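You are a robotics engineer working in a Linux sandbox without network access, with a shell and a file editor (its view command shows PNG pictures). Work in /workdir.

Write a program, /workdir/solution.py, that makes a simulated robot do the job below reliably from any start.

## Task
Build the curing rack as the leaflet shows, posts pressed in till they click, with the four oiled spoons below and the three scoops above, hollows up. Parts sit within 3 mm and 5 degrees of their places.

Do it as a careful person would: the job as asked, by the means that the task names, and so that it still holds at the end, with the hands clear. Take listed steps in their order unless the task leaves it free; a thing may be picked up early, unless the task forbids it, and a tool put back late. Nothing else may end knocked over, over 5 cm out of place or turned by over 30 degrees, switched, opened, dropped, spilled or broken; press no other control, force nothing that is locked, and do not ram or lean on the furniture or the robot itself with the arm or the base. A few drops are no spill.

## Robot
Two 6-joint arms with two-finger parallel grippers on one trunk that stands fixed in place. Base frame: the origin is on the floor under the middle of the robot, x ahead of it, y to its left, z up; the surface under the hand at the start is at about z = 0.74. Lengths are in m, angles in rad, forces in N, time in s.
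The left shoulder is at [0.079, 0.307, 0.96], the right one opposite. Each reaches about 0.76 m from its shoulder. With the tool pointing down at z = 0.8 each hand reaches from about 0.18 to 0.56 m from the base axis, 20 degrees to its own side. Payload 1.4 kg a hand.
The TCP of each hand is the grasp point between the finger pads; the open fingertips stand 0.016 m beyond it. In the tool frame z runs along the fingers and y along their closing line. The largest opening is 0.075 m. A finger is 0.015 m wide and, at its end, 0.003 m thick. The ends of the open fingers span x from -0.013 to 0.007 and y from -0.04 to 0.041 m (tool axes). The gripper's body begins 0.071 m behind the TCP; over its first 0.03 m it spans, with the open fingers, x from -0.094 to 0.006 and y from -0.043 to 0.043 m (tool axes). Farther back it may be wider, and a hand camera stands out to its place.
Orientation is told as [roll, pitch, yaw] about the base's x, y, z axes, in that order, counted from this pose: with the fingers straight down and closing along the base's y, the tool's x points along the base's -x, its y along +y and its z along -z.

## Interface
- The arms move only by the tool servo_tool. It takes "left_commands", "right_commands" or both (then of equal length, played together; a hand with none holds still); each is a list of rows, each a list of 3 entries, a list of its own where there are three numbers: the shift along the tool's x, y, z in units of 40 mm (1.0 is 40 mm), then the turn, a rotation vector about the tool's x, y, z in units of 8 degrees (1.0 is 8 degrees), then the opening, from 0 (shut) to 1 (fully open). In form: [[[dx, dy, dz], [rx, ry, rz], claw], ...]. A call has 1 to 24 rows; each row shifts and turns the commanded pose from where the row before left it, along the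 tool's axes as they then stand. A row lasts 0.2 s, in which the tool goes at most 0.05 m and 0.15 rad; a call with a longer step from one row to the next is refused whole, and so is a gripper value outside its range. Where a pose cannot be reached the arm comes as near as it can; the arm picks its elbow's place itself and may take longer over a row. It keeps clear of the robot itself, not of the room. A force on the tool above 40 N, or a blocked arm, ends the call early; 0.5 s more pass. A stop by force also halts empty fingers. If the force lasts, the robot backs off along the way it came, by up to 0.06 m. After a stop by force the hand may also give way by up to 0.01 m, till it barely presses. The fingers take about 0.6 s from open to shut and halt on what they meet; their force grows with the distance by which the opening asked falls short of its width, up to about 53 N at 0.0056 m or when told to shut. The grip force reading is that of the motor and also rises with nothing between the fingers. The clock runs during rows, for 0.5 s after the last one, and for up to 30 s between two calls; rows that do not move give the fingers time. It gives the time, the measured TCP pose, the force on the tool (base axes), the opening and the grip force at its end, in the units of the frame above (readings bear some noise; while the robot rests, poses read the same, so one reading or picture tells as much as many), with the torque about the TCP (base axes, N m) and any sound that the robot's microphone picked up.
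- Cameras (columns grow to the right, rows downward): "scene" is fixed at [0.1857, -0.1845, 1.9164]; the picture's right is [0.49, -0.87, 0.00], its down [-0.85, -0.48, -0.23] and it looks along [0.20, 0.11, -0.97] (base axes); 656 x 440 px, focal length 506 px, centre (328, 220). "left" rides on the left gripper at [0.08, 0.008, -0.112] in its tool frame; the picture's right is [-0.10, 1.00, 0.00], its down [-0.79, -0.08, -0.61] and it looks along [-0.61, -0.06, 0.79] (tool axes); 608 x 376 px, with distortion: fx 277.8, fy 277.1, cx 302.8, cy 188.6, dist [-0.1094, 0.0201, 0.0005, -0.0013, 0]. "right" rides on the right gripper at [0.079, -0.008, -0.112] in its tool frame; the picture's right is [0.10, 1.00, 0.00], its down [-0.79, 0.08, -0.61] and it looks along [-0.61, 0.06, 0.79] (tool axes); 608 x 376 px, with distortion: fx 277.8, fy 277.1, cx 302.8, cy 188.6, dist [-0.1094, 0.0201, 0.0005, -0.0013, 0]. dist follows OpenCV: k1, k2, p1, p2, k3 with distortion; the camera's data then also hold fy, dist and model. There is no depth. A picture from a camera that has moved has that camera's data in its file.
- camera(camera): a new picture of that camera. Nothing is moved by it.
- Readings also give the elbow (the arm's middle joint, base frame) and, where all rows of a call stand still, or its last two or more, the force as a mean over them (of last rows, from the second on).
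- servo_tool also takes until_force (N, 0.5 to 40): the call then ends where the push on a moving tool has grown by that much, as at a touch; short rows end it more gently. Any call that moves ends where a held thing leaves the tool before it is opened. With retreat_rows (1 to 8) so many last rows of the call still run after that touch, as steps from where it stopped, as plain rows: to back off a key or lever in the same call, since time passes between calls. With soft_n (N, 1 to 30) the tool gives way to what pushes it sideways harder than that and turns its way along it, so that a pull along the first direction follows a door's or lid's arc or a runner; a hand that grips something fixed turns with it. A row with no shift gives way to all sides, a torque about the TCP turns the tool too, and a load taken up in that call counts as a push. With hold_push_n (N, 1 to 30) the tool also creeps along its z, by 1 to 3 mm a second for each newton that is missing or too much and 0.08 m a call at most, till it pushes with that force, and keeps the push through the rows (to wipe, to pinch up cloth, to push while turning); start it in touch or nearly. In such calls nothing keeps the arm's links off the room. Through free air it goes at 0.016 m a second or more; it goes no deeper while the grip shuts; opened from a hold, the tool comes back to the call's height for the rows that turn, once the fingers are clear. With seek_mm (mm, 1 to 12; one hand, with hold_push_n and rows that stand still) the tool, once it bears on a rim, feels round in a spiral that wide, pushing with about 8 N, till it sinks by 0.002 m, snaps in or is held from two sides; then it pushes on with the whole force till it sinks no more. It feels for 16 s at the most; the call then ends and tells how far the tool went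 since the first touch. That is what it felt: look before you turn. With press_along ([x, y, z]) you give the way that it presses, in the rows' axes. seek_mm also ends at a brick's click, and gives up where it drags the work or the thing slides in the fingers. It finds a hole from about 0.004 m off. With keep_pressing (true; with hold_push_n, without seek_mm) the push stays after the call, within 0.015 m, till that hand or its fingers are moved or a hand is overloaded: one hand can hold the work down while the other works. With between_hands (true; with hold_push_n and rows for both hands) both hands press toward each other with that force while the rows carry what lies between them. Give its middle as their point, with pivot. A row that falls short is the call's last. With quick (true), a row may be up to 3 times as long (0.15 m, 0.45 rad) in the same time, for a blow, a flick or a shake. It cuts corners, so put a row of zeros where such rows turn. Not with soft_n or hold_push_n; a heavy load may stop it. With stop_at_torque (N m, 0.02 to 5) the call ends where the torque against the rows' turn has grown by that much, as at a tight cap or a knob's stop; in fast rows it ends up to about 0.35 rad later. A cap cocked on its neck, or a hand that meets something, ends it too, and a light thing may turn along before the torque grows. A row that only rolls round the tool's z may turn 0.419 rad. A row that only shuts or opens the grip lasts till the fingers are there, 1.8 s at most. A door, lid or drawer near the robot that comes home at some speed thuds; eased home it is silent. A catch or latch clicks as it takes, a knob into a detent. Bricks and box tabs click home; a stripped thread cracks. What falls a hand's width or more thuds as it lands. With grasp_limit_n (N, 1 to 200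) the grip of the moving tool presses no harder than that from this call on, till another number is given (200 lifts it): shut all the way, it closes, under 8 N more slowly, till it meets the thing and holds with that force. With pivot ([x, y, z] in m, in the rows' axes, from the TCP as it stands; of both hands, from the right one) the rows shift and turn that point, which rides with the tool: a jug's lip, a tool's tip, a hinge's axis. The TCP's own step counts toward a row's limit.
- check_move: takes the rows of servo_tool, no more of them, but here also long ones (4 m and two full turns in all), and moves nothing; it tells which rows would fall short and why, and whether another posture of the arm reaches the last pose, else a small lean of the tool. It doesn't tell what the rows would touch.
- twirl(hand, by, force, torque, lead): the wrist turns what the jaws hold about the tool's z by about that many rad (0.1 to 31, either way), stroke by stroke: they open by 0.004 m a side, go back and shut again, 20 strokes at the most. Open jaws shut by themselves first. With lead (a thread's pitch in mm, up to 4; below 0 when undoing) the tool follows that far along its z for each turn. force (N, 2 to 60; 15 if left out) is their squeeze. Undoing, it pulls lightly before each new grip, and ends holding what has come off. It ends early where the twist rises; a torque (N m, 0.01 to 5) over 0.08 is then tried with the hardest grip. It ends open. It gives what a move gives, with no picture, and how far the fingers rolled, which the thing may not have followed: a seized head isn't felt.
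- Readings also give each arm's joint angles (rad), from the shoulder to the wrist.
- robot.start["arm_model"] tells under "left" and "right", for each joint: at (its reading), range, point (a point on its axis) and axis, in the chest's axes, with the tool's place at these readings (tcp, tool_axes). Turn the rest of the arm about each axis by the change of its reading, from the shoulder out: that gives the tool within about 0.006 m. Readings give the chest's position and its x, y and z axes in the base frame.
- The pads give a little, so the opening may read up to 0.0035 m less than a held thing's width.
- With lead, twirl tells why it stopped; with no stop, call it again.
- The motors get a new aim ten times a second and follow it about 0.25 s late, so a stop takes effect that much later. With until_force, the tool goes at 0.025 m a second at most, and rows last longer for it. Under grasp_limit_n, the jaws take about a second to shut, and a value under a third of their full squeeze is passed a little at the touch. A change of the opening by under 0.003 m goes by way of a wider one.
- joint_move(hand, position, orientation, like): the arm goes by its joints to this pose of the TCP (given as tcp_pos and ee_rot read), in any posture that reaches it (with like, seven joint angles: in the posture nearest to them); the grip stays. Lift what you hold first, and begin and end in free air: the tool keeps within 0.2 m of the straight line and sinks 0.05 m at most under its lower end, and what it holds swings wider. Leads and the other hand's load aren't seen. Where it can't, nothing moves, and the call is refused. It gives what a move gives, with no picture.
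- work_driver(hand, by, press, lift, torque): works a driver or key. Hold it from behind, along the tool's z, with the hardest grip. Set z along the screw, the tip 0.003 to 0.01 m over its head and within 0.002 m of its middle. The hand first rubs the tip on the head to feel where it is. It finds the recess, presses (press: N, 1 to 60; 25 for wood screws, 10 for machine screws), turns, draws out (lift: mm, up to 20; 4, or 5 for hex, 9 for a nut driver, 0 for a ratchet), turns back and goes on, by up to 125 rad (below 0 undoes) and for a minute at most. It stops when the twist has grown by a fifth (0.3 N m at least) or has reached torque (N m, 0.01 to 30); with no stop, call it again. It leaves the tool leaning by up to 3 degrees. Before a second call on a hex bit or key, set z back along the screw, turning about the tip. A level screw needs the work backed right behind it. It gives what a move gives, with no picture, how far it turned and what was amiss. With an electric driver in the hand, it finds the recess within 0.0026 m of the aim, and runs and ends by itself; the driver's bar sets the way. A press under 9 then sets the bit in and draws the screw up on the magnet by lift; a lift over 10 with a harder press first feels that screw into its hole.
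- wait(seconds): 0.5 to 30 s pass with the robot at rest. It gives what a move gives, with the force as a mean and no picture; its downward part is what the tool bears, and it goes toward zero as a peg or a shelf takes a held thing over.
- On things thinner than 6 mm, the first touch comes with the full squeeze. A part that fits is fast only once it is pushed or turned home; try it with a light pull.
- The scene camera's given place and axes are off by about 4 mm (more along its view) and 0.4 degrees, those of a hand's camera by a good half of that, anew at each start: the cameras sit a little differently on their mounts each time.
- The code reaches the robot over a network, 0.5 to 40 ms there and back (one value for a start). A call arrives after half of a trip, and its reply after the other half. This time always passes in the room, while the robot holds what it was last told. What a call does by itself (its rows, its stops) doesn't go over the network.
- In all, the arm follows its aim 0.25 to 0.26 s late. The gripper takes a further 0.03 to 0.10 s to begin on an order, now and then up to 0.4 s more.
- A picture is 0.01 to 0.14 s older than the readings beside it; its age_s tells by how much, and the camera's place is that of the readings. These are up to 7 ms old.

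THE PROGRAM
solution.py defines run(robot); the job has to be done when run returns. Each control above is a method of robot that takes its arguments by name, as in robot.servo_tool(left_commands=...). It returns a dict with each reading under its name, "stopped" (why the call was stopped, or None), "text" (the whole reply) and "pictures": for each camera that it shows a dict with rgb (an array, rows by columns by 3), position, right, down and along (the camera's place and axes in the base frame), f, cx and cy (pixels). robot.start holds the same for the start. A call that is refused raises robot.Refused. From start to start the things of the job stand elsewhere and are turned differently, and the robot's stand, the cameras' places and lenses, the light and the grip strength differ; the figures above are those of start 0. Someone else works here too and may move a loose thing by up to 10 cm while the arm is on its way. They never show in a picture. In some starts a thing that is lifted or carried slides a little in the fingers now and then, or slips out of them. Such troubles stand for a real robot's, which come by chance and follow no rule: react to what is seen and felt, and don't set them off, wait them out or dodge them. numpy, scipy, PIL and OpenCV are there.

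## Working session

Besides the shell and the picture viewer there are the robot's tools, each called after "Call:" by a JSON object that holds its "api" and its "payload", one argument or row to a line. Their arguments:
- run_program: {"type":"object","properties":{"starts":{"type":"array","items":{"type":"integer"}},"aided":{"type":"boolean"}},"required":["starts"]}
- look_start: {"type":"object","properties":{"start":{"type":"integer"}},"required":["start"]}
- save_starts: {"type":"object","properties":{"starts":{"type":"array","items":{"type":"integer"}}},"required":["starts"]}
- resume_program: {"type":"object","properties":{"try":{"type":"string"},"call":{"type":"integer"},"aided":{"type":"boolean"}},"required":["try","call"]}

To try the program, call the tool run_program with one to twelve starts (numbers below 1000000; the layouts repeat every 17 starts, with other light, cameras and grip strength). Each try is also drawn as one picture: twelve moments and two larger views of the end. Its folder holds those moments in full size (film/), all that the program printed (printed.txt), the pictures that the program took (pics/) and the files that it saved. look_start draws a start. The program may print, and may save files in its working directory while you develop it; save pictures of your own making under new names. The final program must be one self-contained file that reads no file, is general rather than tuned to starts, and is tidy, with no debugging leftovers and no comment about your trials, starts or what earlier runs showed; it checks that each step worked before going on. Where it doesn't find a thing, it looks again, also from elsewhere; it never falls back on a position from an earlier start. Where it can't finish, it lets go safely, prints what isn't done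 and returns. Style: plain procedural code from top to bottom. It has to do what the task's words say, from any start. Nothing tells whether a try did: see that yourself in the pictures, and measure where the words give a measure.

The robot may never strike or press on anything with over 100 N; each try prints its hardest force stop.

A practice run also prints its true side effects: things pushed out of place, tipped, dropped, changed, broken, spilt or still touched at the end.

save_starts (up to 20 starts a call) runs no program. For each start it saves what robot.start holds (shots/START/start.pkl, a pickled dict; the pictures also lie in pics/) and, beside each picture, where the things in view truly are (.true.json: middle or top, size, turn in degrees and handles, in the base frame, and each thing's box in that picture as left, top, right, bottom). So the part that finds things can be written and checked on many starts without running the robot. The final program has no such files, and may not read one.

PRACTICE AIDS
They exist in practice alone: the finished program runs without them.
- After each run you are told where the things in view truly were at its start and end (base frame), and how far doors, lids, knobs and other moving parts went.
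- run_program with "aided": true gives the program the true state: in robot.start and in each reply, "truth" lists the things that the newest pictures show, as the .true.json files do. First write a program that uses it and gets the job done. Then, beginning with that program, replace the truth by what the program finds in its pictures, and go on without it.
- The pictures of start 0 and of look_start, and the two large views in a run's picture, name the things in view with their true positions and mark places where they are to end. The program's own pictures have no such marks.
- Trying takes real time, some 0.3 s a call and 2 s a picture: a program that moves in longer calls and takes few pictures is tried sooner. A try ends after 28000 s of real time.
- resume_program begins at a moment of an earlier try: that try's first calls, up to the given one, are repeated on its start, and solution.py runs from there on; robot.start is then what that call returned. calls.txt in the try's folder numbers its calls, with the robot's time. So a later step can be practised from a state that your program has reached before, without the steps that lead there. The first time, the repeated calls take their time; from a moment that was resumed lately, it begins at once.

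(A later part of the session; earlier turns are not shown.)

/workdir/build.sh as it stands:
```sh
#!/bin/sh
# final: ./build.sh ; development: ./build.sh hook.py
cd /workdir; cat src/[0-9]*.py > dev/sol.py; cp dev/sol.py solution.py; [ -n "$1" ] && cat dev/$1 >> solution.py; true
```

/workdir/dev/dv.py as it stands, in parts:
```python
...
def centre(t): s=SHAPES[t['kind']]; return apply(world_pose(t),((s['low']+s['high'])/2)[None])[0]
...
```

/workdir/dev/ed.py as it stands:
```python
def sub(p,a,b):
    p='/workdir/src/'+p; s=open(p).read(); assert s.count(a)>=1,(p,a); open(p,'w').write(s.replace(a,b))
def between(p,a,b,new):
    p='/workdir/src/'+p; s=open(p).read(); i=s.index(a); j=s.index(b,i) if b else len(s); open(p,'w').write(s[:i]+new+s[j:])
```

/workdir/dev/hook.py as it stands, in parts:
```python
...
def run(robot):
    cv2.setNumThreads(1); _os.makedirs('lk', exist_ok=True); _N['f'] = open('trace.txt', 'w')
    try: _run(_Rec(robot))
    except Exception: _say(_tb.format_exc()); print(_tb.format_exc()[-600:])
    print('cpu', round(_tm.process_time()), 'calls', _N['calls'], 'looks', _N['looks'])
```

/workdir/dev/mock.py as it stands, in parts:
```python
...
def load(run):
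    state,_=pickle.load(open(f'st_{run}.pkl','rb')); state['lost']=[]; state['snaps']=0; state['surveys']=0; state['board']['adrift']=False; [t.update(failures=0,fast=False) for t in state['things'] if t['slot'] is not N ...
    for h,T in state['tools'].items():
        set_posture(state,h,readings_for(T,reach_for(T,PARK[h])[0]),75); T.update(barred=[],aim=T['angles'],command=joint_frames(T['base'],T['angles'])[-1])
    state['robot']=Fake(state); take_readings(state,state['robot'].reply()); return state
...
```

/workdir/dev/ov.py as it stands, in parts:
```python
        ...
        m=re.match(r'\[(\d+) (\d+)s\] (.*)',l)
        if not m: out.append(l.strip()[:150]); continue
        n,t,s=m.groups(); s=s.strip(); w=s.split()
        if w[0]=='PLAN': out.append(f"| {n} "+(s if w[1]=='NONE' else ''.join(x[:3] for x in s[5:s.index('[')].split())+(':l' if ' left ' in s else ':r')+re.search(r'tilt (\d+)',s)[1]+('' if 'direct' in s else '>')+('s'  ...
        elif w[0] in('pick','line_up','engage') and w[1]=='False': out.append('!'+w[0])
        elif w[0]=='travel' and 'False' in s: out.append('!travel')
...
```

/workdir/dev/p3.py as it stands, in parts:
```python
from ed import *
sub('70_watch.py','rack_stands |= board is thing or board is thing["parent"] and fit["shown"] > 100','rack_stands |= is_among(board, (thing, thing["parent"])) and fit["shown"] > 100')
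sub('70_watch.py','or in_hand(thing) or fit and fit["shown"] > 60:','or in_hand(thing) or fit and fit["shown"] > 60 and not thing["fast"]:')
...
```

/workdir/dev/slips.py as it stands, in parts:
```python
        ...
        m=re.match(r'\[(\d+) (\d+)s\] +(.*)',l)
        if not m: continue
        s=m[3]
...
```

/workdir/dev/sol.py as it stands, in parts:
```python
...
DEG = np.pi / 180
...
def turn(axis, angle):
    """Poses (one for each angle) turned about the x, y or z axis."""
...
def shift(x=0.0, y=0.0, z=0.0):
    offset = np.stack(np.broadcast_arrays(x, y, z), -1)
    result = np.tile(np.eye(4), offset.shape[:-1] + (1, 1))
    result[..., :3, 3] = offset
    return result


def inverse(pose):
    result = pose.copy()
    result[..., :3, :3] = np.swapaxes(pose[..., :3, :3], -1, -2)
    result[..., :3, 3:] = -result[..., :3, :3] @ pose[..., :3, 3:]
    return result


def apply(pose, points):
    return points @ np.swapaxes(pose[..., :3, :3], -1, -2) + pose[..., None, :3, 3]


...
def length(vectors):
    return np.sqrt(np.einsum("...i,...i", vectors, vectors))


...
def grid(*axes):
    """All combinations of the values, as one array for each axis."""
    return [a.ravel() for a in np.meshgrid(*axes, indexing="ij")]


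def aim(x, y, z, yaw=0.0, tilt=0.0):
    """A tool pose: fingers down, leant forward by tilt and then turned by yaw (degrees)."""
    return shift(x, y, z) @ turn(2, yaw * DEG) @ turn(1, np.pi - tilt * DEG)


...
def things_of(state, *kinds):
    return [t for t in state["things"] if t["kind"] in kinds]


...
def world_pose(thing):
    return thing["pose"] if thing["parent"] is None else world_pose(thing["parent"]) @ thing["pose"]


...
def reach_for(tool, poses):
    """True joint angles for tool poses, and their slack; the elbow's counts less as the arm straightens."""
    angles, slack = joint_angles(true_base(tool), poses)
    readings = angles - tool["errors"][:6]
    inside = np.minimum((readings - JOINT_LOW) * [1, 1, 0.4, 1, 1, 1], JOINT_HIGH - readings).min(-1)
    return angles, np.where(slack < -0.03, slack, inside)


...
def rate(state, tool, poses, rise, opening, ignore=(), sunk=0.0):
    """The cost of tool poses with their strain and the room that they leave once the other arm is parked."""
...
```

View /workdir/v/a.png

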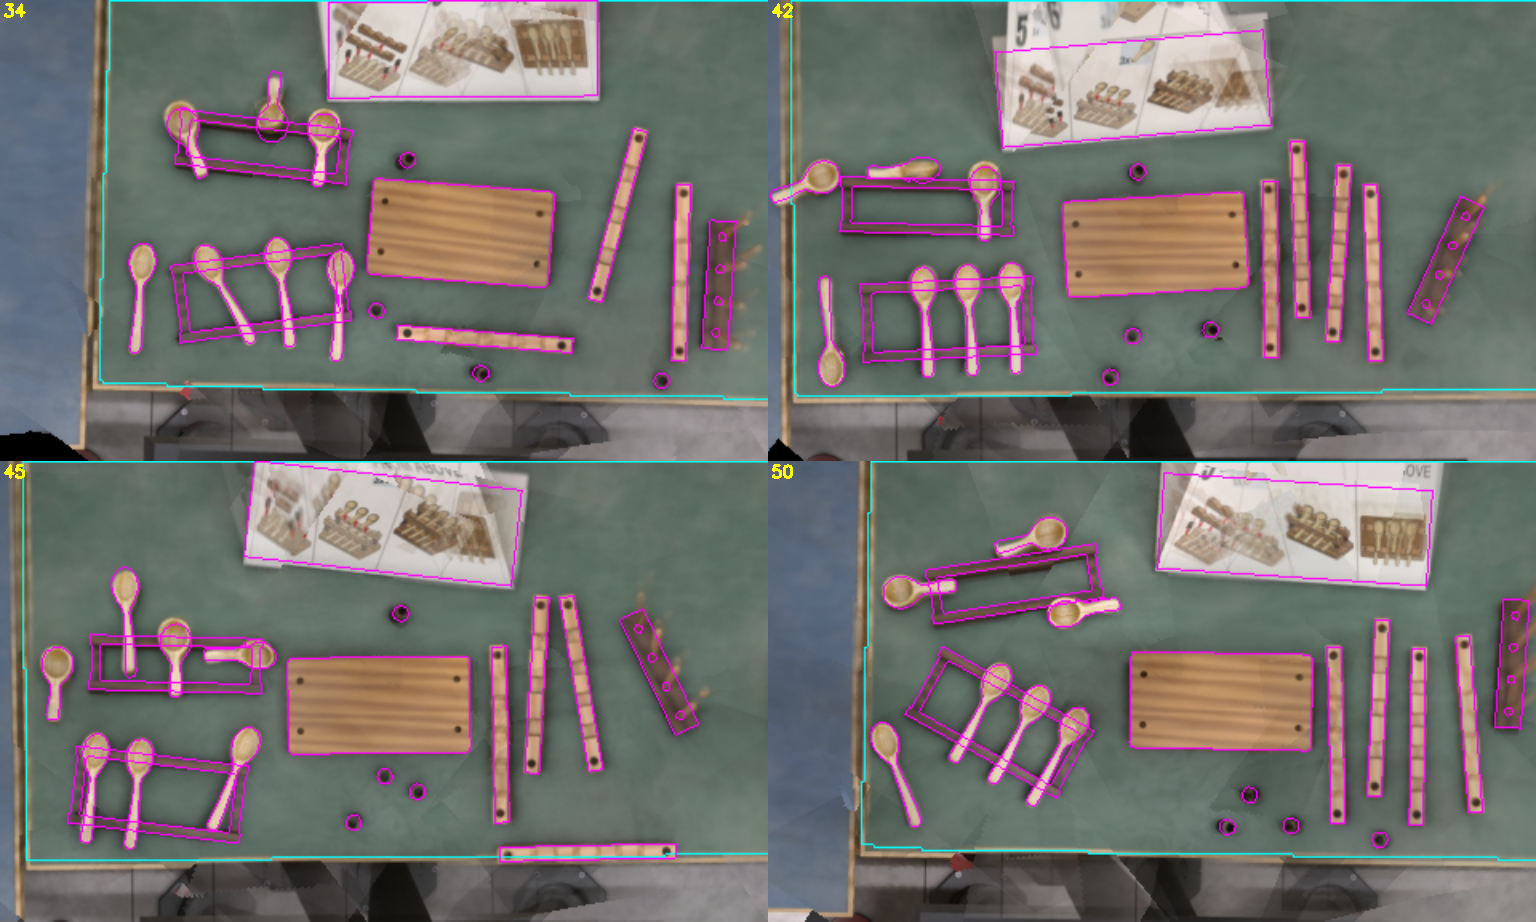

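```bash
cd /workdir/dev; cat > t.py <<'EOF'
from mock import *
for run,near in (('007_start50',(728,238)),('006_start42',(581,436)),('006_start34',(680,222))):
    state=load(run); t=min(things_of(state,'scoop'),key=lambda t:length(centre(t)[:2]-near)); P=world_pose(t); tool=state['tools']['left']
    print(run,P[:3].round(2).tolist())
    for name,pt,op in (('bowl',(30,0,14),70),('h-12',(-12,0,8),32),('h-30',(-30,0,6),32),('h-45',(-45,0,6),32)):
        c=apply(P,np.array([pt],float))[0]
        az,tilt,roll,dep,dz=grid(np.arange(-60,61,10),np.arange(0,66,5),np.arange(-120,121,10),(4,8,12),(0,3,6))
        Q=aim(c[0],c[1],c[2]+dz,az,tilt)@turn(2,roll*DEG)@shift(-1,0,dep-15.4)
        cost=rate(state,tool,Q,40,op)
        L=(inverse(P)@Q); y=L[:,:3,1]
        yaw=np.degrees(np.arctan2(abs(y[:,0]),abs(y[:,1]))); rl=np.degrees(np.arcsin(abs(y[:,2])))
        ok=cost<np.inf
        if name!='bowl': ok&=np.degrees(np.arcsin(abs(y[:,0])))<20
        sc=cost+(np.minimum(rl,90-rl if name!='bowl' else 90)/12)**2+dz/2+(12-dep)/3
        print(' ',name,c,ok.sum())
        for i in np.argsort(np.where(ok,sc,np.inf))[:3]:
            if ok[i]: print(f'     az {az[i]} tilt {tilt[i]} roll {roll[i]} dep {dep[i]} dz {dz[i]} cost {cost[i]:.1f} closing yaw {yaw[i]:.0f} incl {rl[i]:.0f} slack {reach_for(tool,Q[i])[1]:.2f} e {reach_for(tool,Q[i])[0][2]:.2f}')
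EOF
python t.py; grep -l "oiled scoop" ../shots/16/pics/*.true.json | head -1 | xargs python -c "
import json,sys
for t in json.load(open(sys.argv[1]))['things']:
    if 'scoop' in t['name']: print({k:v for k,v in t.items() if k!='box'})"; grep -l "oiled scoop" ../shots/8/pics/*.true.json | head -1 | xargs python -c "
import json,sys
for t in json.load(open(sys.argv[1]))['things']:
    if 'oiled' in t['name']: print({k:v for k,v in t.items() if k!='box'})"
```

```text
007_start50 [[0.25, 0.97, 0.01, 727.79], [-0.97, 0.25, 0.01, 237.55], [0.01, -0.02, 1.0, -0.01]]
  bowl [735.61 208.68  14.19] 3
     az 0 tilt 50 roll 10 dep 4 dz 6 cost 7.8 closing yaw 69 incl 8 slack 0.12 e 0.76
     az 10 tilt 50 roll 20 dep 4 dz 6 cost 6.9 closing yaw 72 incl 16 slack 0.05 e 0.59
     az 10 tilt 50 roll 20 dep 4 dz 3 cost 10.1 closing yaw 72 incl 16 slack 0.05 e 0.59
  h-12 [724.87 249.24   7.91] 0
  h-30 [720.27 266.63   5.79] 0
  h-45 [716.47 281.14   5.69] 0
006_start42 [[-0.06, 0.64, 0.77, 572.88], [-1.0, -0.09, -0.0, 436.53], [0.06, -0.76, 0.64, 10.79]]
  bowl [581.88 406.61  21.73] 4041
     az -10 tilt 45 roll 10 dep 12 dz 6 cost 4.0 closing yaw 89 incl 17 slack 0.50 e 1.70
     az -10 tilt 40 roll 10 dep 12 dz 6 cost 4.6 closing yaw 88 incl 18 slack 0.46 e 1.60
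     az -10 tilt 35 roll 10 dep 12 dz 6 cost 4.8 closing yaw 88 incl 17 slack 0.41 e 1.48
  h-12 [579.7  448.47  15.16] 4
     az -60 tilt 10 roll 40 dep 4 dz 6 cost 8.2 closing yaw 12 incl 55 slack 0.13 e 0.76
     az 50 tilt 10 roll -40 dep 4 dz 6 cost 9.0 closing yaw 4 incl 56 slack 0.08 e 0.66
     az 60 tilt 15 roll -20 dep 4 dz 6 cost 8.1 closing yaw 13 incl 54 slack 0.11 e 0.73
  h-30 [579.21 466.4   12.71] 0
  h-45 [580.07 481.35  11.74] 0
006_start34 [[-0.98, -0.08, 0.19, 678.49], [0.07, -1.0, -0.05, 222.2], [0.2, -0.03, 0.98, 10.23]]
  bowl [651.87 223.65  29.85] 4402
     az -10 tilt 55 roll 0 dep 12 dz 0 cost 2.0 closing yaw 6 incl 1 slack 0.44 e 1.55
     az -10 tilt 50 roll 0 dep 12 dz 0 cost 2.0 closing yaw 6 incl 1 slack 0.40 e 1.44
     az 20 tilt 40 roll 10 dep 12 dz 0 cost 2.0 closing yaw 17 incl 1 slack 0.22 e 0.99
  h-12 [691.78 221.    15.7 ] 0
  h-30 [708.99 219.83  10.2 ] 48
     az -10 tilt 45 roll 0 dep 12 dz 6 cost 5.3 closing yaw 6 incl 1 slack 0.12 e 0.74
     az 0 tilt 45 roll 0 dep 12 dz 6 cost 5.3 closing yaw 4 incl 3 slack 0.11 e 0.72
     az 10 tilt 45 roll 10 dep 12 dz 6 cost 5.4 closing yaw 8 incl 4 slack 0.05 e 0.58
  h-45 [723.66 218.79   7.25] 11
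     az -10 tilt 45 roll 10 dep 4 dz 3 cost 4.7 closing yaw 11 incl 8 slack 0.06 e 0.59
     az 0 tilt 45 roll -10 dep 4 dz 3 cost 4.9 closing yaw 10 incl 11 slack 0.05 e 0.58
     az -10 tilt 45 roll 10 dep 4 dz 6 cost 4.1 closing yaw 11 incl 8 slack 0.06 e 0.59
{'name': 'scoop handle comb', 'centre': [0.473, -0.296, 0.751], 'size': [0.275, 0.022, 0.022], 'yaw': 178.0, 'tilt': 0, 'foot_top_z': [0.74, 0.762]}
{'name': 'scoop bowl comb', 'centre': [0.45, -0.438, 0.751], 'size': [0.275, 0.022, 0.022], 'yaw': 5.0, 'tilt': 0, 'foot_top_z': [0.74, 0.762]}
{'name': 'oiled scoop', 'centre': [0.644, 0.422, 0.754], 'size': [0.114, 0.049, 0.02], 'yaw': 97.0, 'tilt': 6, 'foot_top_z': [0.738, 0.771]}
{'name': 'oiled scoop', 'centre': [0.73, 0.251, 0.75], 'size': [0.114, 0.049, 0.02], 'yaw': -74.0, 'tilt': 0, 'foot_top_z': [0.74, 0.76]}
{'name': 'oiled scoop', 'centre': [0.618, 0.166, 0.754], 'size': [0.114, 0.049, 0.02], 'yaw': 96.0, 'tilt': 43, 'foot_top_z': [0.727, 0.782]}
{'name': 'oiled spoon', 'centre': [0.341, 0.548, 0.746], 'size': [0.172, 0.04, 0.012], 'yaw': -175.0, 'tilt': 0, 'foot_top_z': [0.74, 0.752]}
{'name': 'oiled spoon', 'centre': [0.354, 0.397, 0.76], 'size': [0.172, 0.04, 0.012], 'yaw': 2.0, 'tilt': 0, 'foot_top_z': [0.754, 0.766]}
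{'name': 'oiled spoon', 'centre': [0.357, 0.328, 0.76], 'size': [0.172, 0.04, 0.012], 'yaw': 2.0, 'tilt': 0, 'foot_top_z': [0.754, 0.766]}
{'name': 'oiled spoon', 'centre': [0.36, 0.259, 0.76], 'size': [0.172, 0.04, 0.012], 'yaw': 2.0, 'tilt': 0, 'foot_top_z': [0.754, 0.766]}
{'name': 'oiled scoop', 'centre': [0.571, 0.584, 0.75], 'size': [0.114, 0.049, 0.02], 'yaw': -70.0, 'tilt': 0, 'foot_top_z': [0.74, 0.76]}
{'name': 'oiled scoop', 'centre': [0.591, 0.43, 0.755], 'size': [0.114, 0.049, 0.02], 'yaw': -94.0, 'tilt': 50, 'foot_top_z': [0.727, 0.783]}
{'name': 'oiled scoop', 'centre': [0.538, 0.302, 0.764], 'size': [0.114, 0.049, 0.02], 'yaw': -2.0, 'tilt': 0, 'foot_top_z': [0.754, 0.774]}
```

```bash
cd /workdir; ./build.sh hook.py; python -c "
import ast;ast.parse(open('solution.py').read())"; python -m pyflakes dev/sol.py 2>/dev/null | head
```

```text
(no output)
```

Call:
{"api": "run_program", "payload": {
  "starts": [53,55,56,57,58,63,64,66],
  "aided": true
}}

```text
start 53: the program ran to its end; ended at 587 s after 375 calls; force stops 0; side effects: none; picture: runs/015_start53/film.png
truly, at the start (base frame, m): drip board middle [0.43, 0.1, 0.749], turned -90.0 degrees; spacer middle [0.308, 0.209, 0.753], turned -131.0 degrees; spacer middle [0.316, 0.022, 0.753], turned -100.0 degrees; spacer middle [0.54, 0.06, 0.753], turned 12.0 degrees; spacer middle [0.223, -0.006, 0.753], turned 54.0 degrees; spoon handle comb middle [0.377, -0.252, 0.751], turned -170.0 degrees; spoon bowl comb middle [0.38, -0.095, 0.751], turned 0.0 degrees; oiled spoon middle [0.289, 0.586, 0.746], turned -170.0 degrees; oiled spoon middle [0.322, 0.472, 0.76], turned 10.0 degrees; oiled spoon middle [0.29, 0.392, 0.76], turned 4.0 degrees; oiled spoon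 middle [0.241, 0.118, 0.746], turned 83.0 degrees; scoop handle comb middle [0.389, -0.168, 0.751], turned -9.0 degrees; scoop bowl comb middle [0.42, -0.406, 0.751], turned 179.0 degrees; oiled scoop middle [0.582, 0.633, 0.75], turned -69.0 degrees; oiled scoop middle [0.612, 0.419, 0.75], turned 166.0 degrees; oiled scoop middle [0.509, 0.361, 0.764], turned -7.0 degrees
truly, at the end (base frame, m): drip board middle [0.43, 0.1, 0.749], turned -90.0 degrees; spacer middle [0.308, 0.209, 0.753], turned -131.0 degrees; spacer middle [0.316, 0.022, 0.753], turned -100.0 degrees; spacer middle [0.54, 0.06, 0.753], turned 12.0 degrees; spacer middle [0.223, -0.006, 0.753], turned 54.0 degrees; spoon handle comb middle [0.437, -0.281, 0.751], turned -179.0 degrees; spoon bowl comb middle [0.469, 0.1, 0.769], turned -90.0 degrees; oiled spoon middle [0.289, 0.586, 0.746], turned -170.0 degrees; oiled spoon middle [0.322, 0.472, 0.76], turned 10.0 degrees; oiled spoon middle [0.29, 0.392, 0.76], turned 4.0 degrees; oiled spoon middle [0.241, 0.118, 0.746], turned 83.0 degrees; scoop handle comb middle [0.389, -0.168, 0.751], turned -9.0 degrees; scoop bowl comb middle [0.42, -0.406, 0.751], turned 179.0 degrees; oiled scoop middle [0.582, 0.633, 0.75], turned -69.0 degrees; oiled scoop middle [0.612, 0.419, 0.75], turned 166.0 degrees; oiled scoop middle [0.509, 0.361, 0.764], turned -7.0 degrees
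          ~^^^^^^^^^^^^
  File "solution.py", line 2295, in _
    r = f(state, goals); _say('STEP', goals[0]['kind'], r, *[np.array(misplacement(occupant(state, g, 15), g)) for g in goals if occupant(state, g, 15)]); return r
  File "solution.py", line 2153, in do_step
    look_for(state, kind)
    ~~~~~~~~^^^^^^^^^^^^^
  File "solution.py", line 1848, in look_for
    spots = state["lost"] + [middle_of(state["board"])] * state["board"]["adrift"]
                            ~~~~~~~~~~~~~~~~~~~~~~~~~~~~^~~~~~~~~~~~~~~~~~~~~~~~~~
TypeError: can't multiply sequence by non-int of type 'numpy.bool'

cpu 139 calls 375 looks 80

start 55: the program ran to its end; ended at 1842 s after 1168 calls; force stops 0; side effects: none; picture: runs/015_start55/film.png
truly, at the start (base frame, m): drip board middle [0.493, -0.038, 0.749], turned 96.0 degrees; spacer middle [0.273, 0.044, 0.753], turned -132.0 degrees; spacer middle [0.349, -0.009, 0.753], turned -115.0 degrees; spacer middle [0.358, 0.064, 0.753], turned -115.0 degrees; spacer middle [0.334, -0.095, 0.753], turned 170.0 degrees; spoon handle comb middle [0.432, -0.354, 0.751], turned -3.0 degrees; spoon bowl comb middle [0.398, -0.219, 0.751], turned 1.0 degrees; oiled spoon middle [0.32, 0.372, 0.76], turned -179.0 degrees; oiled spoon middle [0.355, 0.311, 0.76], turned -3.0 degrees; oiled spoon middle [0.351, 0.242, 0.76], turned -3.0 degrees; oiled spoon middle [0.348, 0.173, 0.76], turned -3.0 degrees; scoop handle comb middle [0.454, -0.29, 0.751], turned -8.0 degrees; scoop bowl comb middle [0.45, -0.412, 0.751], turned 1.0 degrees; oiled scoop middle [0.611, 0.411, 0.75], turned -86.0 degrees; oiled scoop middle [0.438, 0.466, 0.75], turned 171.0 degrees; oiled scoop middle [0.529, 0.285, 0.764],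 turned 155.0 degrees
truly, at the end (base frame, m): drip board middle [0.492, -0.039, 0.749], turned 96.0 degrees; spacer middle [0.542, -0.156, 0.793], turned 109.0 degrees; spacer middle [0.518, 0.087, 0.793], turned -153.0 degrees; spacer middle [0.44, 0.079, 0.793], turned -156.0 degrees; spacer middle [0.465, -0.165, 0.793], turned -135.0 degrees; spoon handle comb middle [0.453, -0.043, 0.769], turned 96.0 degrees; spoon bowl comb middle [0.531, -0.034, 0.769], turned 96.0 degrees; oiled spoon middle [0.481, -0.115, 0.778], turned 6.0 degrees; oiled spoon middle [0.478, -0.065, 0.778], turned 6.0 degrees; oiled spoon middle [0.474, -0.015, 0.778], turned 6.0 degrees; oiled spoon middle [0.467, 0.034, 0.778], turned 6.0 degrees; scoop handle comb middle [0.452, -0.043, 0.817], turned 96.0 degrees; scoop bowl comb middle [0.53, -0.034, 0.817], turned 96.0 degrees; oiled scoop middle [0.496, 0.029, 0.83], turned 5.0 degrees; oiled scoop middle [0.509, -0.103, 0.83], turned 6.0 degrees; oiled scoop middle [0.501, -0.038, 0.83], turned 5.0 degrees
The rack is built.
cpu 408 calls 1168 looks 285

start 56: the program ran to its end; ended at 1152 s after 710 calls; force stops 0; side effects: none; picture: runs/015_start56/film.png
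truly, at the start (base frame, m): drip board middle [0.451, 0.133, 0.749], turned -88.0 degrees; spacer middle [0.323, 0.167, 0.753], turned 51.0 degrees; spacer middle [0.652, 0.196, 0.753], turned 127.0 degrees; spacer middle [0.574, 0.07, 0.753], turned 169.0 degrees; spacer middle [0.258, -0.033, 0.753], turned 174.0 degrees; spoon handle comb middle [0.434, -0.116, 0.751], turned -8.0 degrees; spoon bowl comb middle [0.43, -0.045, 0.751], turned 0.0 degrees; oiled spoon middle [0.317, 0.631, 0.746], turned 34.0 degrees; oiled spoon middle [0.347, 0.511, 0.76], turned 5.0 degrees; oiled spoon middle [0.379, 0.444, 0.76], turned 8.0 degrees; oiled spoon middle [0.353, 0.376, 0.759], turned 0.0 degrees; scoop handle comb middle [0.625, -0.091, 0.751], turned 87.0 degrees; scoop bowl comb middle [0.607, -0.356, 0.751], turned -169.0 degrees; oiled scoop middle [0.532, 0.598, 0.757], turned -103.0 degrees; oiled scoop middle [0.642, 0.481, 0.758], turned -166.0 degrees; oiled scoop middle [0.629, 0.381, 0.764], turned 154.0 degrees
truly, at the end (base frame, m): drip board middle [0.451, 0.133, 0.749], turned -88.0 degrees; spacer middle [0.495, 0.012, 0.793], turned 80.0 degrees; spacer middle [0.416, 0.01, 0.793], turned 103.0 degrees; spoon handle comb middle [0.412, 0.131, 0.769], turned -88.0 degrees; spoon bowl comb middle [0.49, 0.134, 0.769], turned -88.0 degrees; oiled spoon middle [0.436, 0.058, 0.778], turned 2.0 degrees; oiled spoon middle [0.433, 0.157, 0.778], turned 2.0 degrees; oiled spoon middle [0.432, 0.208, 0.778], turned 2.0 degrees; oiled spoon middle [0.435, 0.107, 0.778], turned 2.0 degrees; scoop handle comb middle [0.413, 0.132, 0.817], turned 92.0 degrees; scoop bowl comb middle [0.49, 0.135, 0.817], turned -88.0 degrees; oiled scoop middle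 [0.534, 0.617, 0.754], turned -86.0 degrees; oiled scoop middle [0.642, 0.481, 0.758], turned -166.0 degrees; oiled scoop middle [0.463, 0.069, 0.83], turned 1.0 degrees; rack post middle [0.494, 0.012, 0.795], turned 180.0 degrees; rack post middle [0.416, 0.01, 0.796], turned -133.0 degrees
          ~^^^^^^^^^^^^
  File "solution.py", line 2295, in _
    r = f(state, goals); _say('STEP', goals[0]['kind'], r, *[np.array(misplacement(occupant(state, g, 15), g)) for g in goals if occupant(state, g, 15)]); return r
  File "solution.py", line 2153, in do_step
    look_for(state, kind)
    ~~~~~~~~^^^^^^^^^^^^^
  File "solution.py", line 1848, in look_for
    spots = state["lost"] + [middle_of(state["board"])] * state["board"]["adrift"]
                            ~~~~~~~~~~~~~~~~~~~~~~~~~~~~^~~~~~~~~~~~~~~~~~~~~~~~~~
TypeError: can't multiply sequence by non-int of type 'numpy.bool'

cpu 268 calls 710 looks 179

start 57: the program ran to its end; ended at 1497 s after 952 calls; force stops 0; side effects: none; picture: runs/015_start57/film.png
truly, at the start (base frame, m): drip board middle [0.492, 0.034, 0.749], turned -91.0 degrees; spacer middle [0.314, 0.229, 0.753], turned 162.0 degrees; spacer middle [0.387, 0.165, 0.753], turned 89.0 degrees; spacer middle [0.276, 0.013, 0.753], turned -103.0 degrees; spacer middle [0.284, -0.038, 0.753], turned -21.0 degrees; spoon handle comb middle [0.442, -0.263, 0.751], turned -4.0 degrees; spoon bowl comb middle [0.428, -0.148, 0.751], turned 1.0 degrees; oiled spoon middle [0.293, 0.473, 0.746], turned -90.0 degrees; oiled spoon middle [0.432, 0.425, 0.76], turned -2.0 degrees; oiled spoon middle [0.429, 0.356, 0.76], turned -2.0 degrees; oiled spoon middle [0.427, 0.287, 0.76], turned -2.0 degrees; scoop handle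 comb middle [0.414, -0.193, 0.751], turned -2.0 degrees; scoop bowl comb middle [0.493, -0.318, 0.751], turned -2.0 degrees; oiled scoop middle [0.691, 0.478, 0.75], turned -118.0 degrees; oiled scoop middle [0.598, 0.369, 0.764], turned -4.0 degrees; oiled scoop middle [0.587, 0.477, 0.758], turned -77.0 degrees
truly, at the end (base frame, m): drip board middle [0.492, 0.033, 0.749], turned -91.0 degrees; spacer middle [0.533, 0.155, 0.793], turned -88.0 degrees; spacer middle [0.455, 0.157, 0.793], turned 85.0 degrees; spacer middle [0.529, -0.09, 0.793], turned 106.0 degrees; spacer middle [0.451, -0.089, 0.793], turned 12.0 degrees; spoon handle comb middle [0.454, 0.034, 0.769], turned 89.0 degrees; spoon bowl comb middle [0.531, 0.032, 0.769], turned -91.0 degrees; oiled spoon middle [0.472, -0.041, 0.778], turned -1.0 degrees; oiled spoon middle [0.476, 0.059, 0.778], turned -1.0 degrees; oiled spoon middle [0.476, 0.008, 0.778], turned -1.0 degrees; oiled spoon middle [0.477, 0.108, 0.778], turned 0.0 degrees; scoop handle comb middle [0.453, 0.034, 0.817], turned 89.0 degrees; scoop bowl comb middle [0.53, 0.033, 0.817], turned 89.0 degrees; oiled scoop middle [0.706, 0.467, 0.75], turned -139.0 degrees; oiled scoop middle [0.598, 0.369, 0.764], turned -4.0 degrees; oiled scoop middle [0.587, 0.477, 0.758], turned -77.0 degrees
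Not in place: scoop, scoop, scoop.
cpu 314 calls 952 looks 224

start 58: the program ran to its end; ended at 273 s after 156 calls; force stops 0; side effects: none; picture: runs/015_start58/film.png
truly, at the start (base frame, m): drip board middle [0.503, 0.202, 0.749], turned 92.0 degrees; spacer middle [0.249, 0.35, 0.753], turned 1.0 degrees; spacer middle [0.384, 0.153, 0.753], turned 126.0 degrees; spacer middle [0.308, 0.127, 0.753], turned 131.0 degrees; spacer middle [0.49, -0.153, 0.753], turned -145.0 degrees; spoon handle comb middle [0.38, -0.103, 0.751], turned 0.0 degrees; spoon bowl comb middle [0.381, 0.019, 0.751], turned -3.0 degrees; oiled spoon middle [0.424, 0.72, 0.746], turned -26.0 degrees; oiled spoon middle [0.336, 0.562, 0.76], turned -1.0 degrees; oiled spoon middle [0.296, 0.271, 0.746], turned 173.0 degrees; oiled spoon middle [0.309, 0.412, 0.76], turned 0.0 degrees; scoop handle comb middle [0.332, -0.059, 0.751], turned -1.0 degrees; scoop bowl comb middle [0.443, -0.322, 0.751], turned -160.0 degrees; oiled scoop middle [0.575, 0.624, 0.764], turned 70.0 degrees; oiled scoop middle [0.328, 0.478, 0.758], turned 174.0 degrees; oiled scoop middle [0.537, 0.392, 0.765], turned 8.0 degrees
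truly, at the end (base frame, m): drip board middle [0.503, 0.21, 0.749], turned 93.0 degrees; spacer middle [0.249, 0.35, 0.753], turned 1.0 degrees; spacer middle [0.384, 0.153, 0.753], turned 126.0 degrees; spacer middle [0.308, 0.127, 0.753], turned 131.0 degrees; spacer middle [0.49, -0.153, 0.753], turned -145.0 degrees; spoon handle comb middle [0.38, -0.103, 0.751], turned 0.0 degrees; spoon bowl comb middle [0.381, 0.019, 0.751], turned -3.0 degrees; oiled spoon middle [0.424, 0.72, 0.746], turned -26.0 degrees; oiled spoon middle [0.336, 0.562, 0.76], turned -1.0 degrees; oiled spoon middle [0.296, 0.271, 0.746], turned 173.0 degrees; oiled spoon middle [0.309, 0.412, 0.76], turned 0.0 degrees; scoop handle comb middle [0.332, -0.059, 0.751], turned -1.0 degrees; scoop bowl comb middle [0.443, -0.322, 0.751], turned -160.0 degrees; oiled scoop middle [0.575, 0.624, 0.764], turned 70.0 degrees; oiled scoop middle [0.328, 0.478, 0.758], turned 174.0 degrees; oiled scoop middle [0.537, 0.392, 0.765], turned 8.0 degrees
          ~^^^^^^^^^^^^
  File "solution.py", line 2295, in _
    r = f(state, goals); _say('STEP', goals[0]['kind'], r, *[np.array(misplacement(occupant(state, g, 15), g)) for g in goals if occupant(state, g, 15)]); return r
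  File "solution.py", line 2153, in do_step
    look_for(state, kind)
    ~~~~~~~~^^^^^^^^^^^^^
  File "solution.py", line 1848, in look_for
    spots = state["lost"] + [middle_of(state["board"])] * state["board"]["adrift"]
                            ~~~~~~~~~~~~~~~~~~~~~~~~~~~~^~~~~~~~~~~~~~~~~~~~~~~~~~
TypeError: can't multiply sequence by non-int of type 'numpy.bool'

cpu 87 calls 156 looks 25

start 63: the program ran to its end; ended at 2301 s after 1757 calls; force stops 0; side effects: cure comb spoon bowl is still touched; picture: runs/015_start63/film.png
truly, at the start (base frame, m): drip board middle [0.516, -0.023, 0.749], turned -89.0 degrees; spacer middle [0.353, 0.119, 0.753], turned -175.0 degrees; spacer middle [0.312, -0.081, 0.753], turned -156.0 degrees; spacer middle [0.3, 0.021, 0.753], turned -178.0 degrees; spacer middle [0.34, -0.025, 0.753], turned -47.0 degrees; spoon handle comb middle [0.395, -0.312, 0.751], turned 2.0 degrees; spoon bowl comb middle [0.43, -0.195, 0.751], turned 0.0 degrees; oiled spoon middle [0.324, 0.476, 0.76], turned -5.0 degrees; oiled spoon middle [0.354, 0.386, 0.76], turned -8.0 degrees; oiled spoon middle [0.345, 0.318, 0.76], turned -8.0 degrees; oiled spoon middle [0.345, 0.233, 0.76], turned -19.0 degrees; scoop handle comb middle [0.423, -0.242, 0.751], turned -4.0 degrees; scoop bowl comb middle [0.465, -0.398, 0.751], turned -8.0 degrees; oiled scoop middle [0.526, 0.478, 0.755], turned -81.0 degrees; oiled scoop middle [0.646, 0.375, 0.75], turned -78.0 degrees; oiled scoop middle [0.519, 0.285, 0.756], turned -115.0 degrees
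truly, at the end (base frame, m): drip board middle [0.516, -0.022, 0.749], turned -88.0 degrees; spacer middle [0.353, 0.119, 0.753], turned -175.0 degrees; spacer middle [0.312, -0.081, 0.753], turned -156.0 degrees; spacer middle [0.3, 0.021, 0.753], turned -178.0 degrees; spacer middle [0.34, -0.025, 0.753], turned -47.0 degrees; spoon handle comb middle [0.395, -0.312, 0.751], turned 2.0 degrees; spoon bowl comb middle [0.556, -0.02, 0.863], turned 92.0 degrees; oiled spoon middle [0.324, 0.476, 0.76], turned -5.0 degrees; oiled spoon middle [0.354, 0.386, 0.76], turned -8.0 degrees; oiled spoon middle [0.345, 0.318, 0.76], turned -8.0 degrees; oiled spoon middle [0.345, 0.233, 0.76], turned -19.0 degrees; scoop handle comb middle [0.423, -0.242, 0.751], turned -4.0 degrees; scoop bowl comb middle [0.465, -0.398, 0.751], turned -8.0 degrees; oiled scoop middle [0.526, 0.478, 0.755], turned -81.0 degrees; oiled scoop middle [0.646, 0.375, 0.75], turned -78.0 degrees; oiled scoop middle [0.519, 0.285, 0.756], turned -115.0 degrees
n _
    r = f(state, hand, pose, *a, **k); T = state['tools'][hand]
  File "solution.py", line 1548, in slide
    return drive(state, hand, postures[min(1, len(postures) - 1):], pace, free, **options)
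  File "solution.py", line 1520, in drive
    return call(state, hand, rows + [STILL + [tool["claw"]]], **options)
  File "solution.py", line 1485, in call
    reply = state["robot"].servo_tool(**{hand + "_commands": rows[i:i + 24]}, **options)
  File "solution.py", line 2219, in f
    if _N['t'] > _CAP: raise TimeoutError('cap')
                       ^^^^^^^^^^^^^^^^^^^^^^^^^
TimeoutError: cap

cpu 298 calls 1757 looks 391

start 64: the program ran to its end; ended at 578 s after 350 calls; force stops 0; side effects: none; picture: runs/015_start64/film.png
truly, at the start (base frame, m): drip board middle [0.472, 0.036, 0.749], turned -82.0 degrees; spacer middle [0.319, 0.081, 0.753], turned 180.0 degrees; spacer middle [0.305, 0.136, 0.753], turned 41.0 degrees; spacer middle [0.235, 0.095, 0.753], turned 112.0 degrees; spacer middle [0.344, 0.009, 0.753], turned 170.0 degrees; spoon handle comb middle [0.397, -0.253, 0.751], turned -1.0 degrees; spoon bowl comb middle [0.345, -0.164, 0.751], turned 2.0 degrees; oiled spoon middle [0.308, 0.489, 0.76], turned -6.0 degrees; oiled spoon middle [0.301, 0.421, 0.76], turned -6.0 degrees; oiled spoon middle [0.293, 0.352, 0.76], turned -6.0 degrees; oiled spoon middle [0.286, 0.283, 0.76], turned -6.0 degrees; scoop handle comb middle [0.431, -0.211, 0.751], turned 0.0 degrees; scoop bowl comb middle [0.366, -0.34, 0.751], turned 3.0 degrees; oiled scoop middle [0.48, 0.558, 0.758], turned 29.0 degrees; oiled scoop middle [0.507, 0.446, 0.756], turned -81.0 degrees; oiled scoop middle [0.511, 0.325, 0.764], turned 7.0 degrees
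truly, at the end (base frame, m): drip board middle [0.469, 0.033, 0.749], turned -81.0 degrees; spacer middle [0.319, 0.081, 0.753], turned 180.0 degrees; spacer middle [0.305, 0.136, 0.753], turned 41.0 degrees; spacer middle [0.235, 0.095, 0.753], turned 112.0 degrees; spacer middle [0.344, 0.009, 0.753], turned 170.0 degrees; spoon handle comb middle [0.431, 0.027, 0.769], turned 99.0 degrees; spoon bowl comb middle [0.508, 0.038, 0.769], turned -82.0 degrees; oiled spoon middle [0.385, 0.461, 0.76], turned -11.0 degrees; oiled spoon middle [0.301, 0.421, 0.76], turned -6.0 degrees; oiled spoon middle [0.293, 0.352, 0.76], turned -6.0 degrees; oiled spoon middle [0.286, 0.283, 0.76], turned -6.0 degrees; scoop handle comb middle [0.431, -0.211, 0.751], turned 0.0 degrees; scoop bowl comb middle [0.366, -0.34, 0.751], turned 3.0 degrees; oiled scoop middle [0.48, 0.558, 0.758], turned 29.0 degrees; oiled scoop middle [0.507, 0.446, 0.756], turned -81.0 degrees; oiled scoop middle [0.511, 0.325, 0.764], turned 7.0 degrees
          ~^^^^^^^^^^^^
  File "solution.py", line 2295, in _
    r = f(state, goals); _say('STEP', goals[0]['kind'], r, *[np.array(misplacement(occupant(state, g, 15), g)) for g in goals if occupant(state, g, 15)]); return r
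  File "solution.py", line 2153, in do_step
    look_for(state, kind)
    ~~~~~~~~^^^^^^^^^^^^^
  File "solution.py", line 1848, in look_for
    spots = state["lost"] + [middle_of(state["board"])] * state["board"]["adrift"]
                            ~~~~~~~~~~~~~~~~~~~~~~~~~~~~^~~~~~~~~~~~~~~~~~~~~~~~~~
TypeError: can't multiply sequence by non-int of type 'numpy.bool'

cpu 142 calls 350 looks 72

start 66: the program ran to its end; ended at 1433 s after 877 calls; force stops 1, the hardest at 42 N; side effects: none; picture: runs/015_start66/film.png
truly, at the start (base frame, m): drip board middle [0.436, 0.135, 0.749], turned -91.0 degrees; spacer middle [0.233, 0.237, 0.753], turned 171.0 degrees; spacer middle [0.233, 0.196, 0.753], turned -1.0 degrees; spacer middle [0.308, 0.013, 0.753], turned -39.0 degrees; spacer middle [0.552, 0.191, 0.753], turned 38.0 degrees; spoon handle comb middle [0.383, -0.147, 0.751], turned 1.0 degrees; spoon bowl comb middle [0.356, -0.035, 0.751], turned 0.0 degrees; oiled spoon middle [0.303, 0.642, 0.754], turned -141.0 degrees; oiled spoon middle [0.31, 0.528, 0.76], turned 6.0 degrees; oiled spoon middle [0.317, 0.459, 0.76], turned 6.0 degrees; oiled spoon middle [0.324, 0.39, 0.76], turned 6.0 degrees; scoop handle comb middle [0.383, -0.095, 0.751], turned -4.0 degrees; scoop bowl comb middle [0.412, -0.395, 0.751], turned -174.0 degrees; oiled scoop middle [0.595, 0.625, 0.75], turned -123.0 degrees; oiled scoop middle [0.492, 0.519, 0.754], turned -90.0 degrees; oiled scoop middle [0.509, 0.41, 0.764], turned -1.0 degrees
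truly, at the end (base frame, m): drip board middle [0.435, 0.136, 0.749], turned -91.0 degrees; spacer middle [0.395, 0.016, 0.793], turned 127.0 degrees; spacer middle [0.475, 0.258, 0.793], turned -47.0 degrees; spacer middle [0.398, 0.26, 0.793], turned -80.0 degrees; spacer middle [0.473, 0.015, 0.793], turned -25.0 degrees; spoon handle comb middle [0.396, 0.137, 0.769], turned 89.0 degrees; spoon bowl comb middle [0.474, 0.136, 0.769], turned -91.0 degrees; oiled spoon middle [0.419, 0.212, 0.778], turned 0.0 degrees; oiled spoon middle [0.418, 0.111, 0.778], turned 0.0 degrees; oiled spoon middle [0.418, 0.163, 0.778], turned 0.0 degrees; oiled spoon middle [0.417, 0.063, 0.778], turned -1.0 degrees; scoop handle comb middle [0.396, 0.137, 0.817], turned -91.0 degrees; scoop bowl comb middle [0.474, 0.136, 0.817], turned -91.0 degrees; oiled scoop middle [0.444, 0.136, 0.83], turned -1.0 degrees; oiled scoop middle [0.445, 0.203, 0.83], turned -1.0 degrees; oiled scoop middle [0.444, 0.071, 0.83], turned -1.0 degrees
The rack is built.
cpu 328 calls 877 looks 221
```

```bash
cd /workdir/dev; python - <<'EOF'
from ed import *
sub('70_watch.py','* state["board"]["adrift"]','* int(state["board"]["adrift"])')
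s=open('ov.py').read().replace("if not m: out.append(l.strip()[:150]); continue","if not m: continue").replace("elif w[0] in('pick','line_up','engage')","elif w[0] in('pick','line_up','engage','lay','thread','plug')")
open('ov.py','w').write(s)
s=open('hook.py').read().replace("print(_tb.format_exc()[-600:])","print(_tb.format_exc()[-150:])"); open('hook.py','w').write(s)
EOF
python ov.py 015_start{53,55,56,57,58,64,66} | cut -c1-700;  python ov.py 015_start63 | cut -c1-500
```

```text
== 015_start53 SURVEY missing [] | 36 pos:l65 f9.5 snap [0.3 0 ]F | 70 pos:r40 f8.2 snap [0.3 0.2]F | 99 pos:r10 f10.8 f11.4 f11.5 f12.8 f12.4 f11.6 !engage !plug !put f11.8 f6.6 snap [0.8 0.6]F | 276 pos:r10 f11.0 f8.7 snap [0.3 0.2]F 
 | 334 spobowcom:l10 f80.3 f66.2 f2.2 [0.2 0.3]F 
 | 370 spohancom:r10 FORGET@375:spoon !pick
== 015_start55 SURVEY missing [] | 36 pos:r40 f10.0 snap [0.3 0.2]F | 81 pos:r20 f10.8 f10.0 snap [0.4 0.2]F | 135 pos:r20 f8.3 snap [0.3 0.3]F | 182 pos:r10 f10.9 f11.6 f11.0 f11.4 f12.6 f12.0 !engage !plug !put f6.9 snap [0.7 0.6]F 
 | 317 spobowcom:r30 f78.1 f65.0 f2.4 [0.6 0.4]F 
 | 352 spohancom:r10 f81.7 f66.1 f2.0 [0.2 0.4]F 
 | 400 spo:l0> f8.3 [2.4 1.1] | 426 spo:r10 f0.6 [0.3 0.5] | 467 spo:l30 f0.2 [1.6 0.6] | 498 spo:l20 f1.7 [1.8 0.4] | 534 spo:l10 f0.3 [0.4 0.4] | 560 spo:r20 f0.6 [1.5 0.6] | 598 spo:r30 f1.7 [0.6 0.6] 
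 | 641 spa:l20 f54.8 f-1.1 [0.5 0.1]F | 668 spa:l0 f55.7 f1.6 [0.5 0.1]F | 693 spa:r12 f55.0 f2.0 [0.5 0.2]F | 720 spa:r0 f54.7 f2.9 [0.8 0.5]F 
 | 759 scobowcom:r38 !pick | 762 scobowcom:r38 f32.5 f17.2 f-0.2 [0.3 0.2]F 
 | 793 scohancom:r10 f32.6 f18.3 f1.1 [0.3 0.3]F 
 | 829 sco:l1> f1.2 [1.6 0.3] | 854 sco:r20 f1.7 [2.1 1.7] | 896 sco:l9> f1.2 [1.8 0.5] | 922 sco:r10 f0.7 [1.5 0.7] | 961 sco:r20 f0.7 [1.7 1.3] | 999 sco:l25s f0.9 [2 0.4] | 1045 sco:r20 f1.4 [0.2 0.4] | 1117 sco:r30 f0.5 [0.7 0.2] 

== 015_start56 SURVEY missing [] | 36 pos:l30 !travel !pick | 36 pos:l40 f9.2 snap [0.1 0.1]F | 75 pos:l30 !travel !pick | 75 pos:l30 !travel !pick | 75 pos:l30 !travel !pick | 75 pos:l30 !travel !pick | 75 pos:l40 f6.8 snap [0.4 0.3]F | 105 pos:r20 f10.9 f11.0 f8.9 snap [1.1 1 ]F | 218 pos:r10 f10.4 snap [0.6 0.6]F 
 | 252 spobowcom:l20 f80.5 f65.7 f-0.5 [0.4 0.2]F 
 | 285 spohancom:l20 f81.7 f64.9 f1.6 [0.4 0.3]F 
 | 316 spo:l10 f1.9 [0.6 0.3] | 363 spo:l15 f-0.5 [0.5 0.6] | 386 spo:l20 f0.7 [1 0.8] | 418 spo:l12 f0.1 [0.6 0.3] 
 | 447 spa:l0 f52.0 f-0.9 [0 0.]F | 471 spa:l12 f53.8 f-0.3 [0.7 0.5]F | 496 spa:l38 f53.7 f-0.8 [1.1 2.4]F | 521 spa:l30 f56.2 f1.5 [1.3 0.4]F 
 | 551 scobowcom:r45 f31.4 f16.7 f0.7 [0.1 0.3]F 
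 | 585 scohancom:r39s f26.6 f18.1 f0.9 [0.4 0.4]F 
 | 615 sco:l37> f1.3 [0.5 0 ] | 640 sco:l0 f3.3 [1.1 0.7] | 699 sco:l38> STOP@710 FORGET@710:scoop !travel !put
== 015_start57 SURVEY missing [] | 36 pos:r50 f10.6 f10.5 f9.1 snap [0.3 0.2]F | 127 pos:r40 f10.5 f11.7 f10.3 snap [0.3 0.2]F | 218 pos:r20 f11.2 f9.3 snap [0.7 0.6]F | 268 pos:r10 f12.2 f10.7 f13.3 f11.9 f7.3 snap [0.4 0.3]F 
 | 369 spobowcom:l38 f80.0 f64.8 f-0.1 [0.1 0.2]F 
 | 422 spohancom:r20 f76.1 f67.0 f2.2 [0.4 0.2]F 
 | 453 spo:l4> f0.7 [3.1 0.6] | 478 spo:r10 f1.3 [1.3 0.7] | 508 spo:l20 f2.3 [1.1 0.6] | 542 spo:l20 f-0.6 [0.9 0.5] | 568 spo:l10 f3.0 [0.7 0.6] 
 | 610 spa:l12 f53.9 f0.2 [0.2 0.2]F | 635 spa:l0 f55.2 f1.8 [0.4 0.1]F | 663 spa:r12 f57.5 f1.6 [0.6 0.3]F | 697 spa:r0 f54.3 f0.7 [0.5 0.2]F 
 | 725 scobowcom:r45 f32.2 f18.1 f0.4 [0.1 0.4]F 
 | 756 scohancom:r20 f31.4 f17.3 f0.8 [0.3 0.1]F 
 | 788 sco:l45>s !pick | 800 sco:l45>s !pick | 810 sco:l45>s !pick | 820 sco:l45>s !pick | 830 sco:l45>s !pick | 842 sco:l45>s !pick | 852 sco:l45>s !pick | 864 sco:l45>s !pick | 874 sco:l50>s !pick | 884 sco:l45>s !pick | 894 sco:l45>s !pick | 905 sco:l46>s !pick | 915 sco:l45>s !pick | 928 sco:l46>s !pick | 938 sco:l45>s !pick FAILED

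== 015_start58 SURVEY missing [] | 36 pos:l30 f7.6 snap [0.3 0.2]F | 70 pos:l30 f9.7 snap [0.3 0.3]F | 103 pos:l30 f9.4 f7.4 f-2.6 f-2.6 FORGET@156:post [3 0.]
== 015_start64 SURVEY missing [] | 36 pos:r40 f9.9 snap [0.3 0.2]F | 97 pos:r30 f14.5 f11.5 f7.2 snap [0.5 0.4]F | 191 pos:r20 f10.1 snap [0.6 0.5]F | 223 pos:r10 f11.0 f7.7 snap [0.9 0.7]F 
 | 272 spobowcom:l38 f75.9 f64.3 f-0.1 [0.1 0.3]F 
 | 305 spohancom:r10 f77.3 f64.4 f2.6 [0.4 0.1]F 
 | 337 spo:l20 STOP@350 FORGET@350:spoon !travel !put
== 015_start66 SURVEY missing [] | 36 pos:l30 f7.0 snap [0.9 1 ]F | 64 pos:l20 !travel !pick | 65 pos:l30 f8.5 f-0.8 snap [0.4 0.6]F | 104 pos:r20 f10.3 snap [0.4 0.4]F | 142 pos:r10 f8.4 snap [0.3 0.3]F 
 | 174 spobowcom:l20 f79.9 f64.5 f-0.1 [0.3 0.2]F 
 | 211 spohancom:r20 f76.8 f67.8 f3.3 [0.3 0.2]F 
 | 252 spo:l7> f0.6 [2.8 3.1] | 276 spo:l10 f0.3 [0.7 0.2] | 319 spo:l20 f1.3 [0.7 0.3] | 368 spo:l20 f-0.1 [1.3 0.3] | 397 spo:l10 f-0.4 [0.5 0.4] 
 | 426 spa:l0 f56.9 f4.1 [0.8 0.4]F | 457 spa:l0 f55.9 f-0.9 [0.8 0.3]F | 481 spa:l20 f54.6 f0.7 [1.1 0.7]F | 505 spa:l0 f53.9 f2.8 [0.2 0.1]F 
 | 532 scobowcom:r45 STOP@547 f36.4 f30.9 f16.9 f0.1 [0.2 0.3]F 
 | 604 scohancom:l20 f30.9 f18.0 f4.0 [0.1 0.4]F 
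 | 637 sco:l30 f0.6 [1.1 1.5] | 708 sco:l45> f0.6 [2.2 0 ] | 734 sco:l0 f2.0 [0.5 0.8] | 800 sco:l47>s !pick | 808 sco:l47>s f1.1 [3.7 2.7] | 835 sco:l10 f1.4 [0.6 0.7] 

== 015_start63 SURVEY missing [] | 36 pos:r50 f10.2 snap [0.4 0.4]F | 71 pos:r30 f10.5 snap [0.6 0.5]F | 127 pos:r20 f10.9 f7.3 snap [1.1 0.9]F | 167 pos:r10 f7.3 snap [0.3 0.3]F 
 | 199 spobowcom:r20> f0.6 [0.6 0.4] | 220 spobowcom:r25 f88.4 f92.7 f92.5 f89.8 f89.6 f89.9 !engage !thread !put f86.8 f89.5 f91.6 f86.3 f87.9 f91.4 !engage !thread !put f91.6 f90.7 f88.3 f89.9 f91.8 f87.5 !engage !thread !put f5.3 [0.7 0.2] | 508 spobowcom:r25 f89.6 f88.0 f88.8 f92.6 f90.9 f93.6 !engage !thread !put f93.5 f88.5 f90.3 f90.1 f91.4 f89.4 !engage !thread !put f91.0 f90.3 f89.5 f91.9 f90.4 f88.1 !engage !thread !put f4.5 [1.4 0.2] | 791 spobowcom:r25 f91.1 f93.9 f88.2 f90.2 f90.4 f
```

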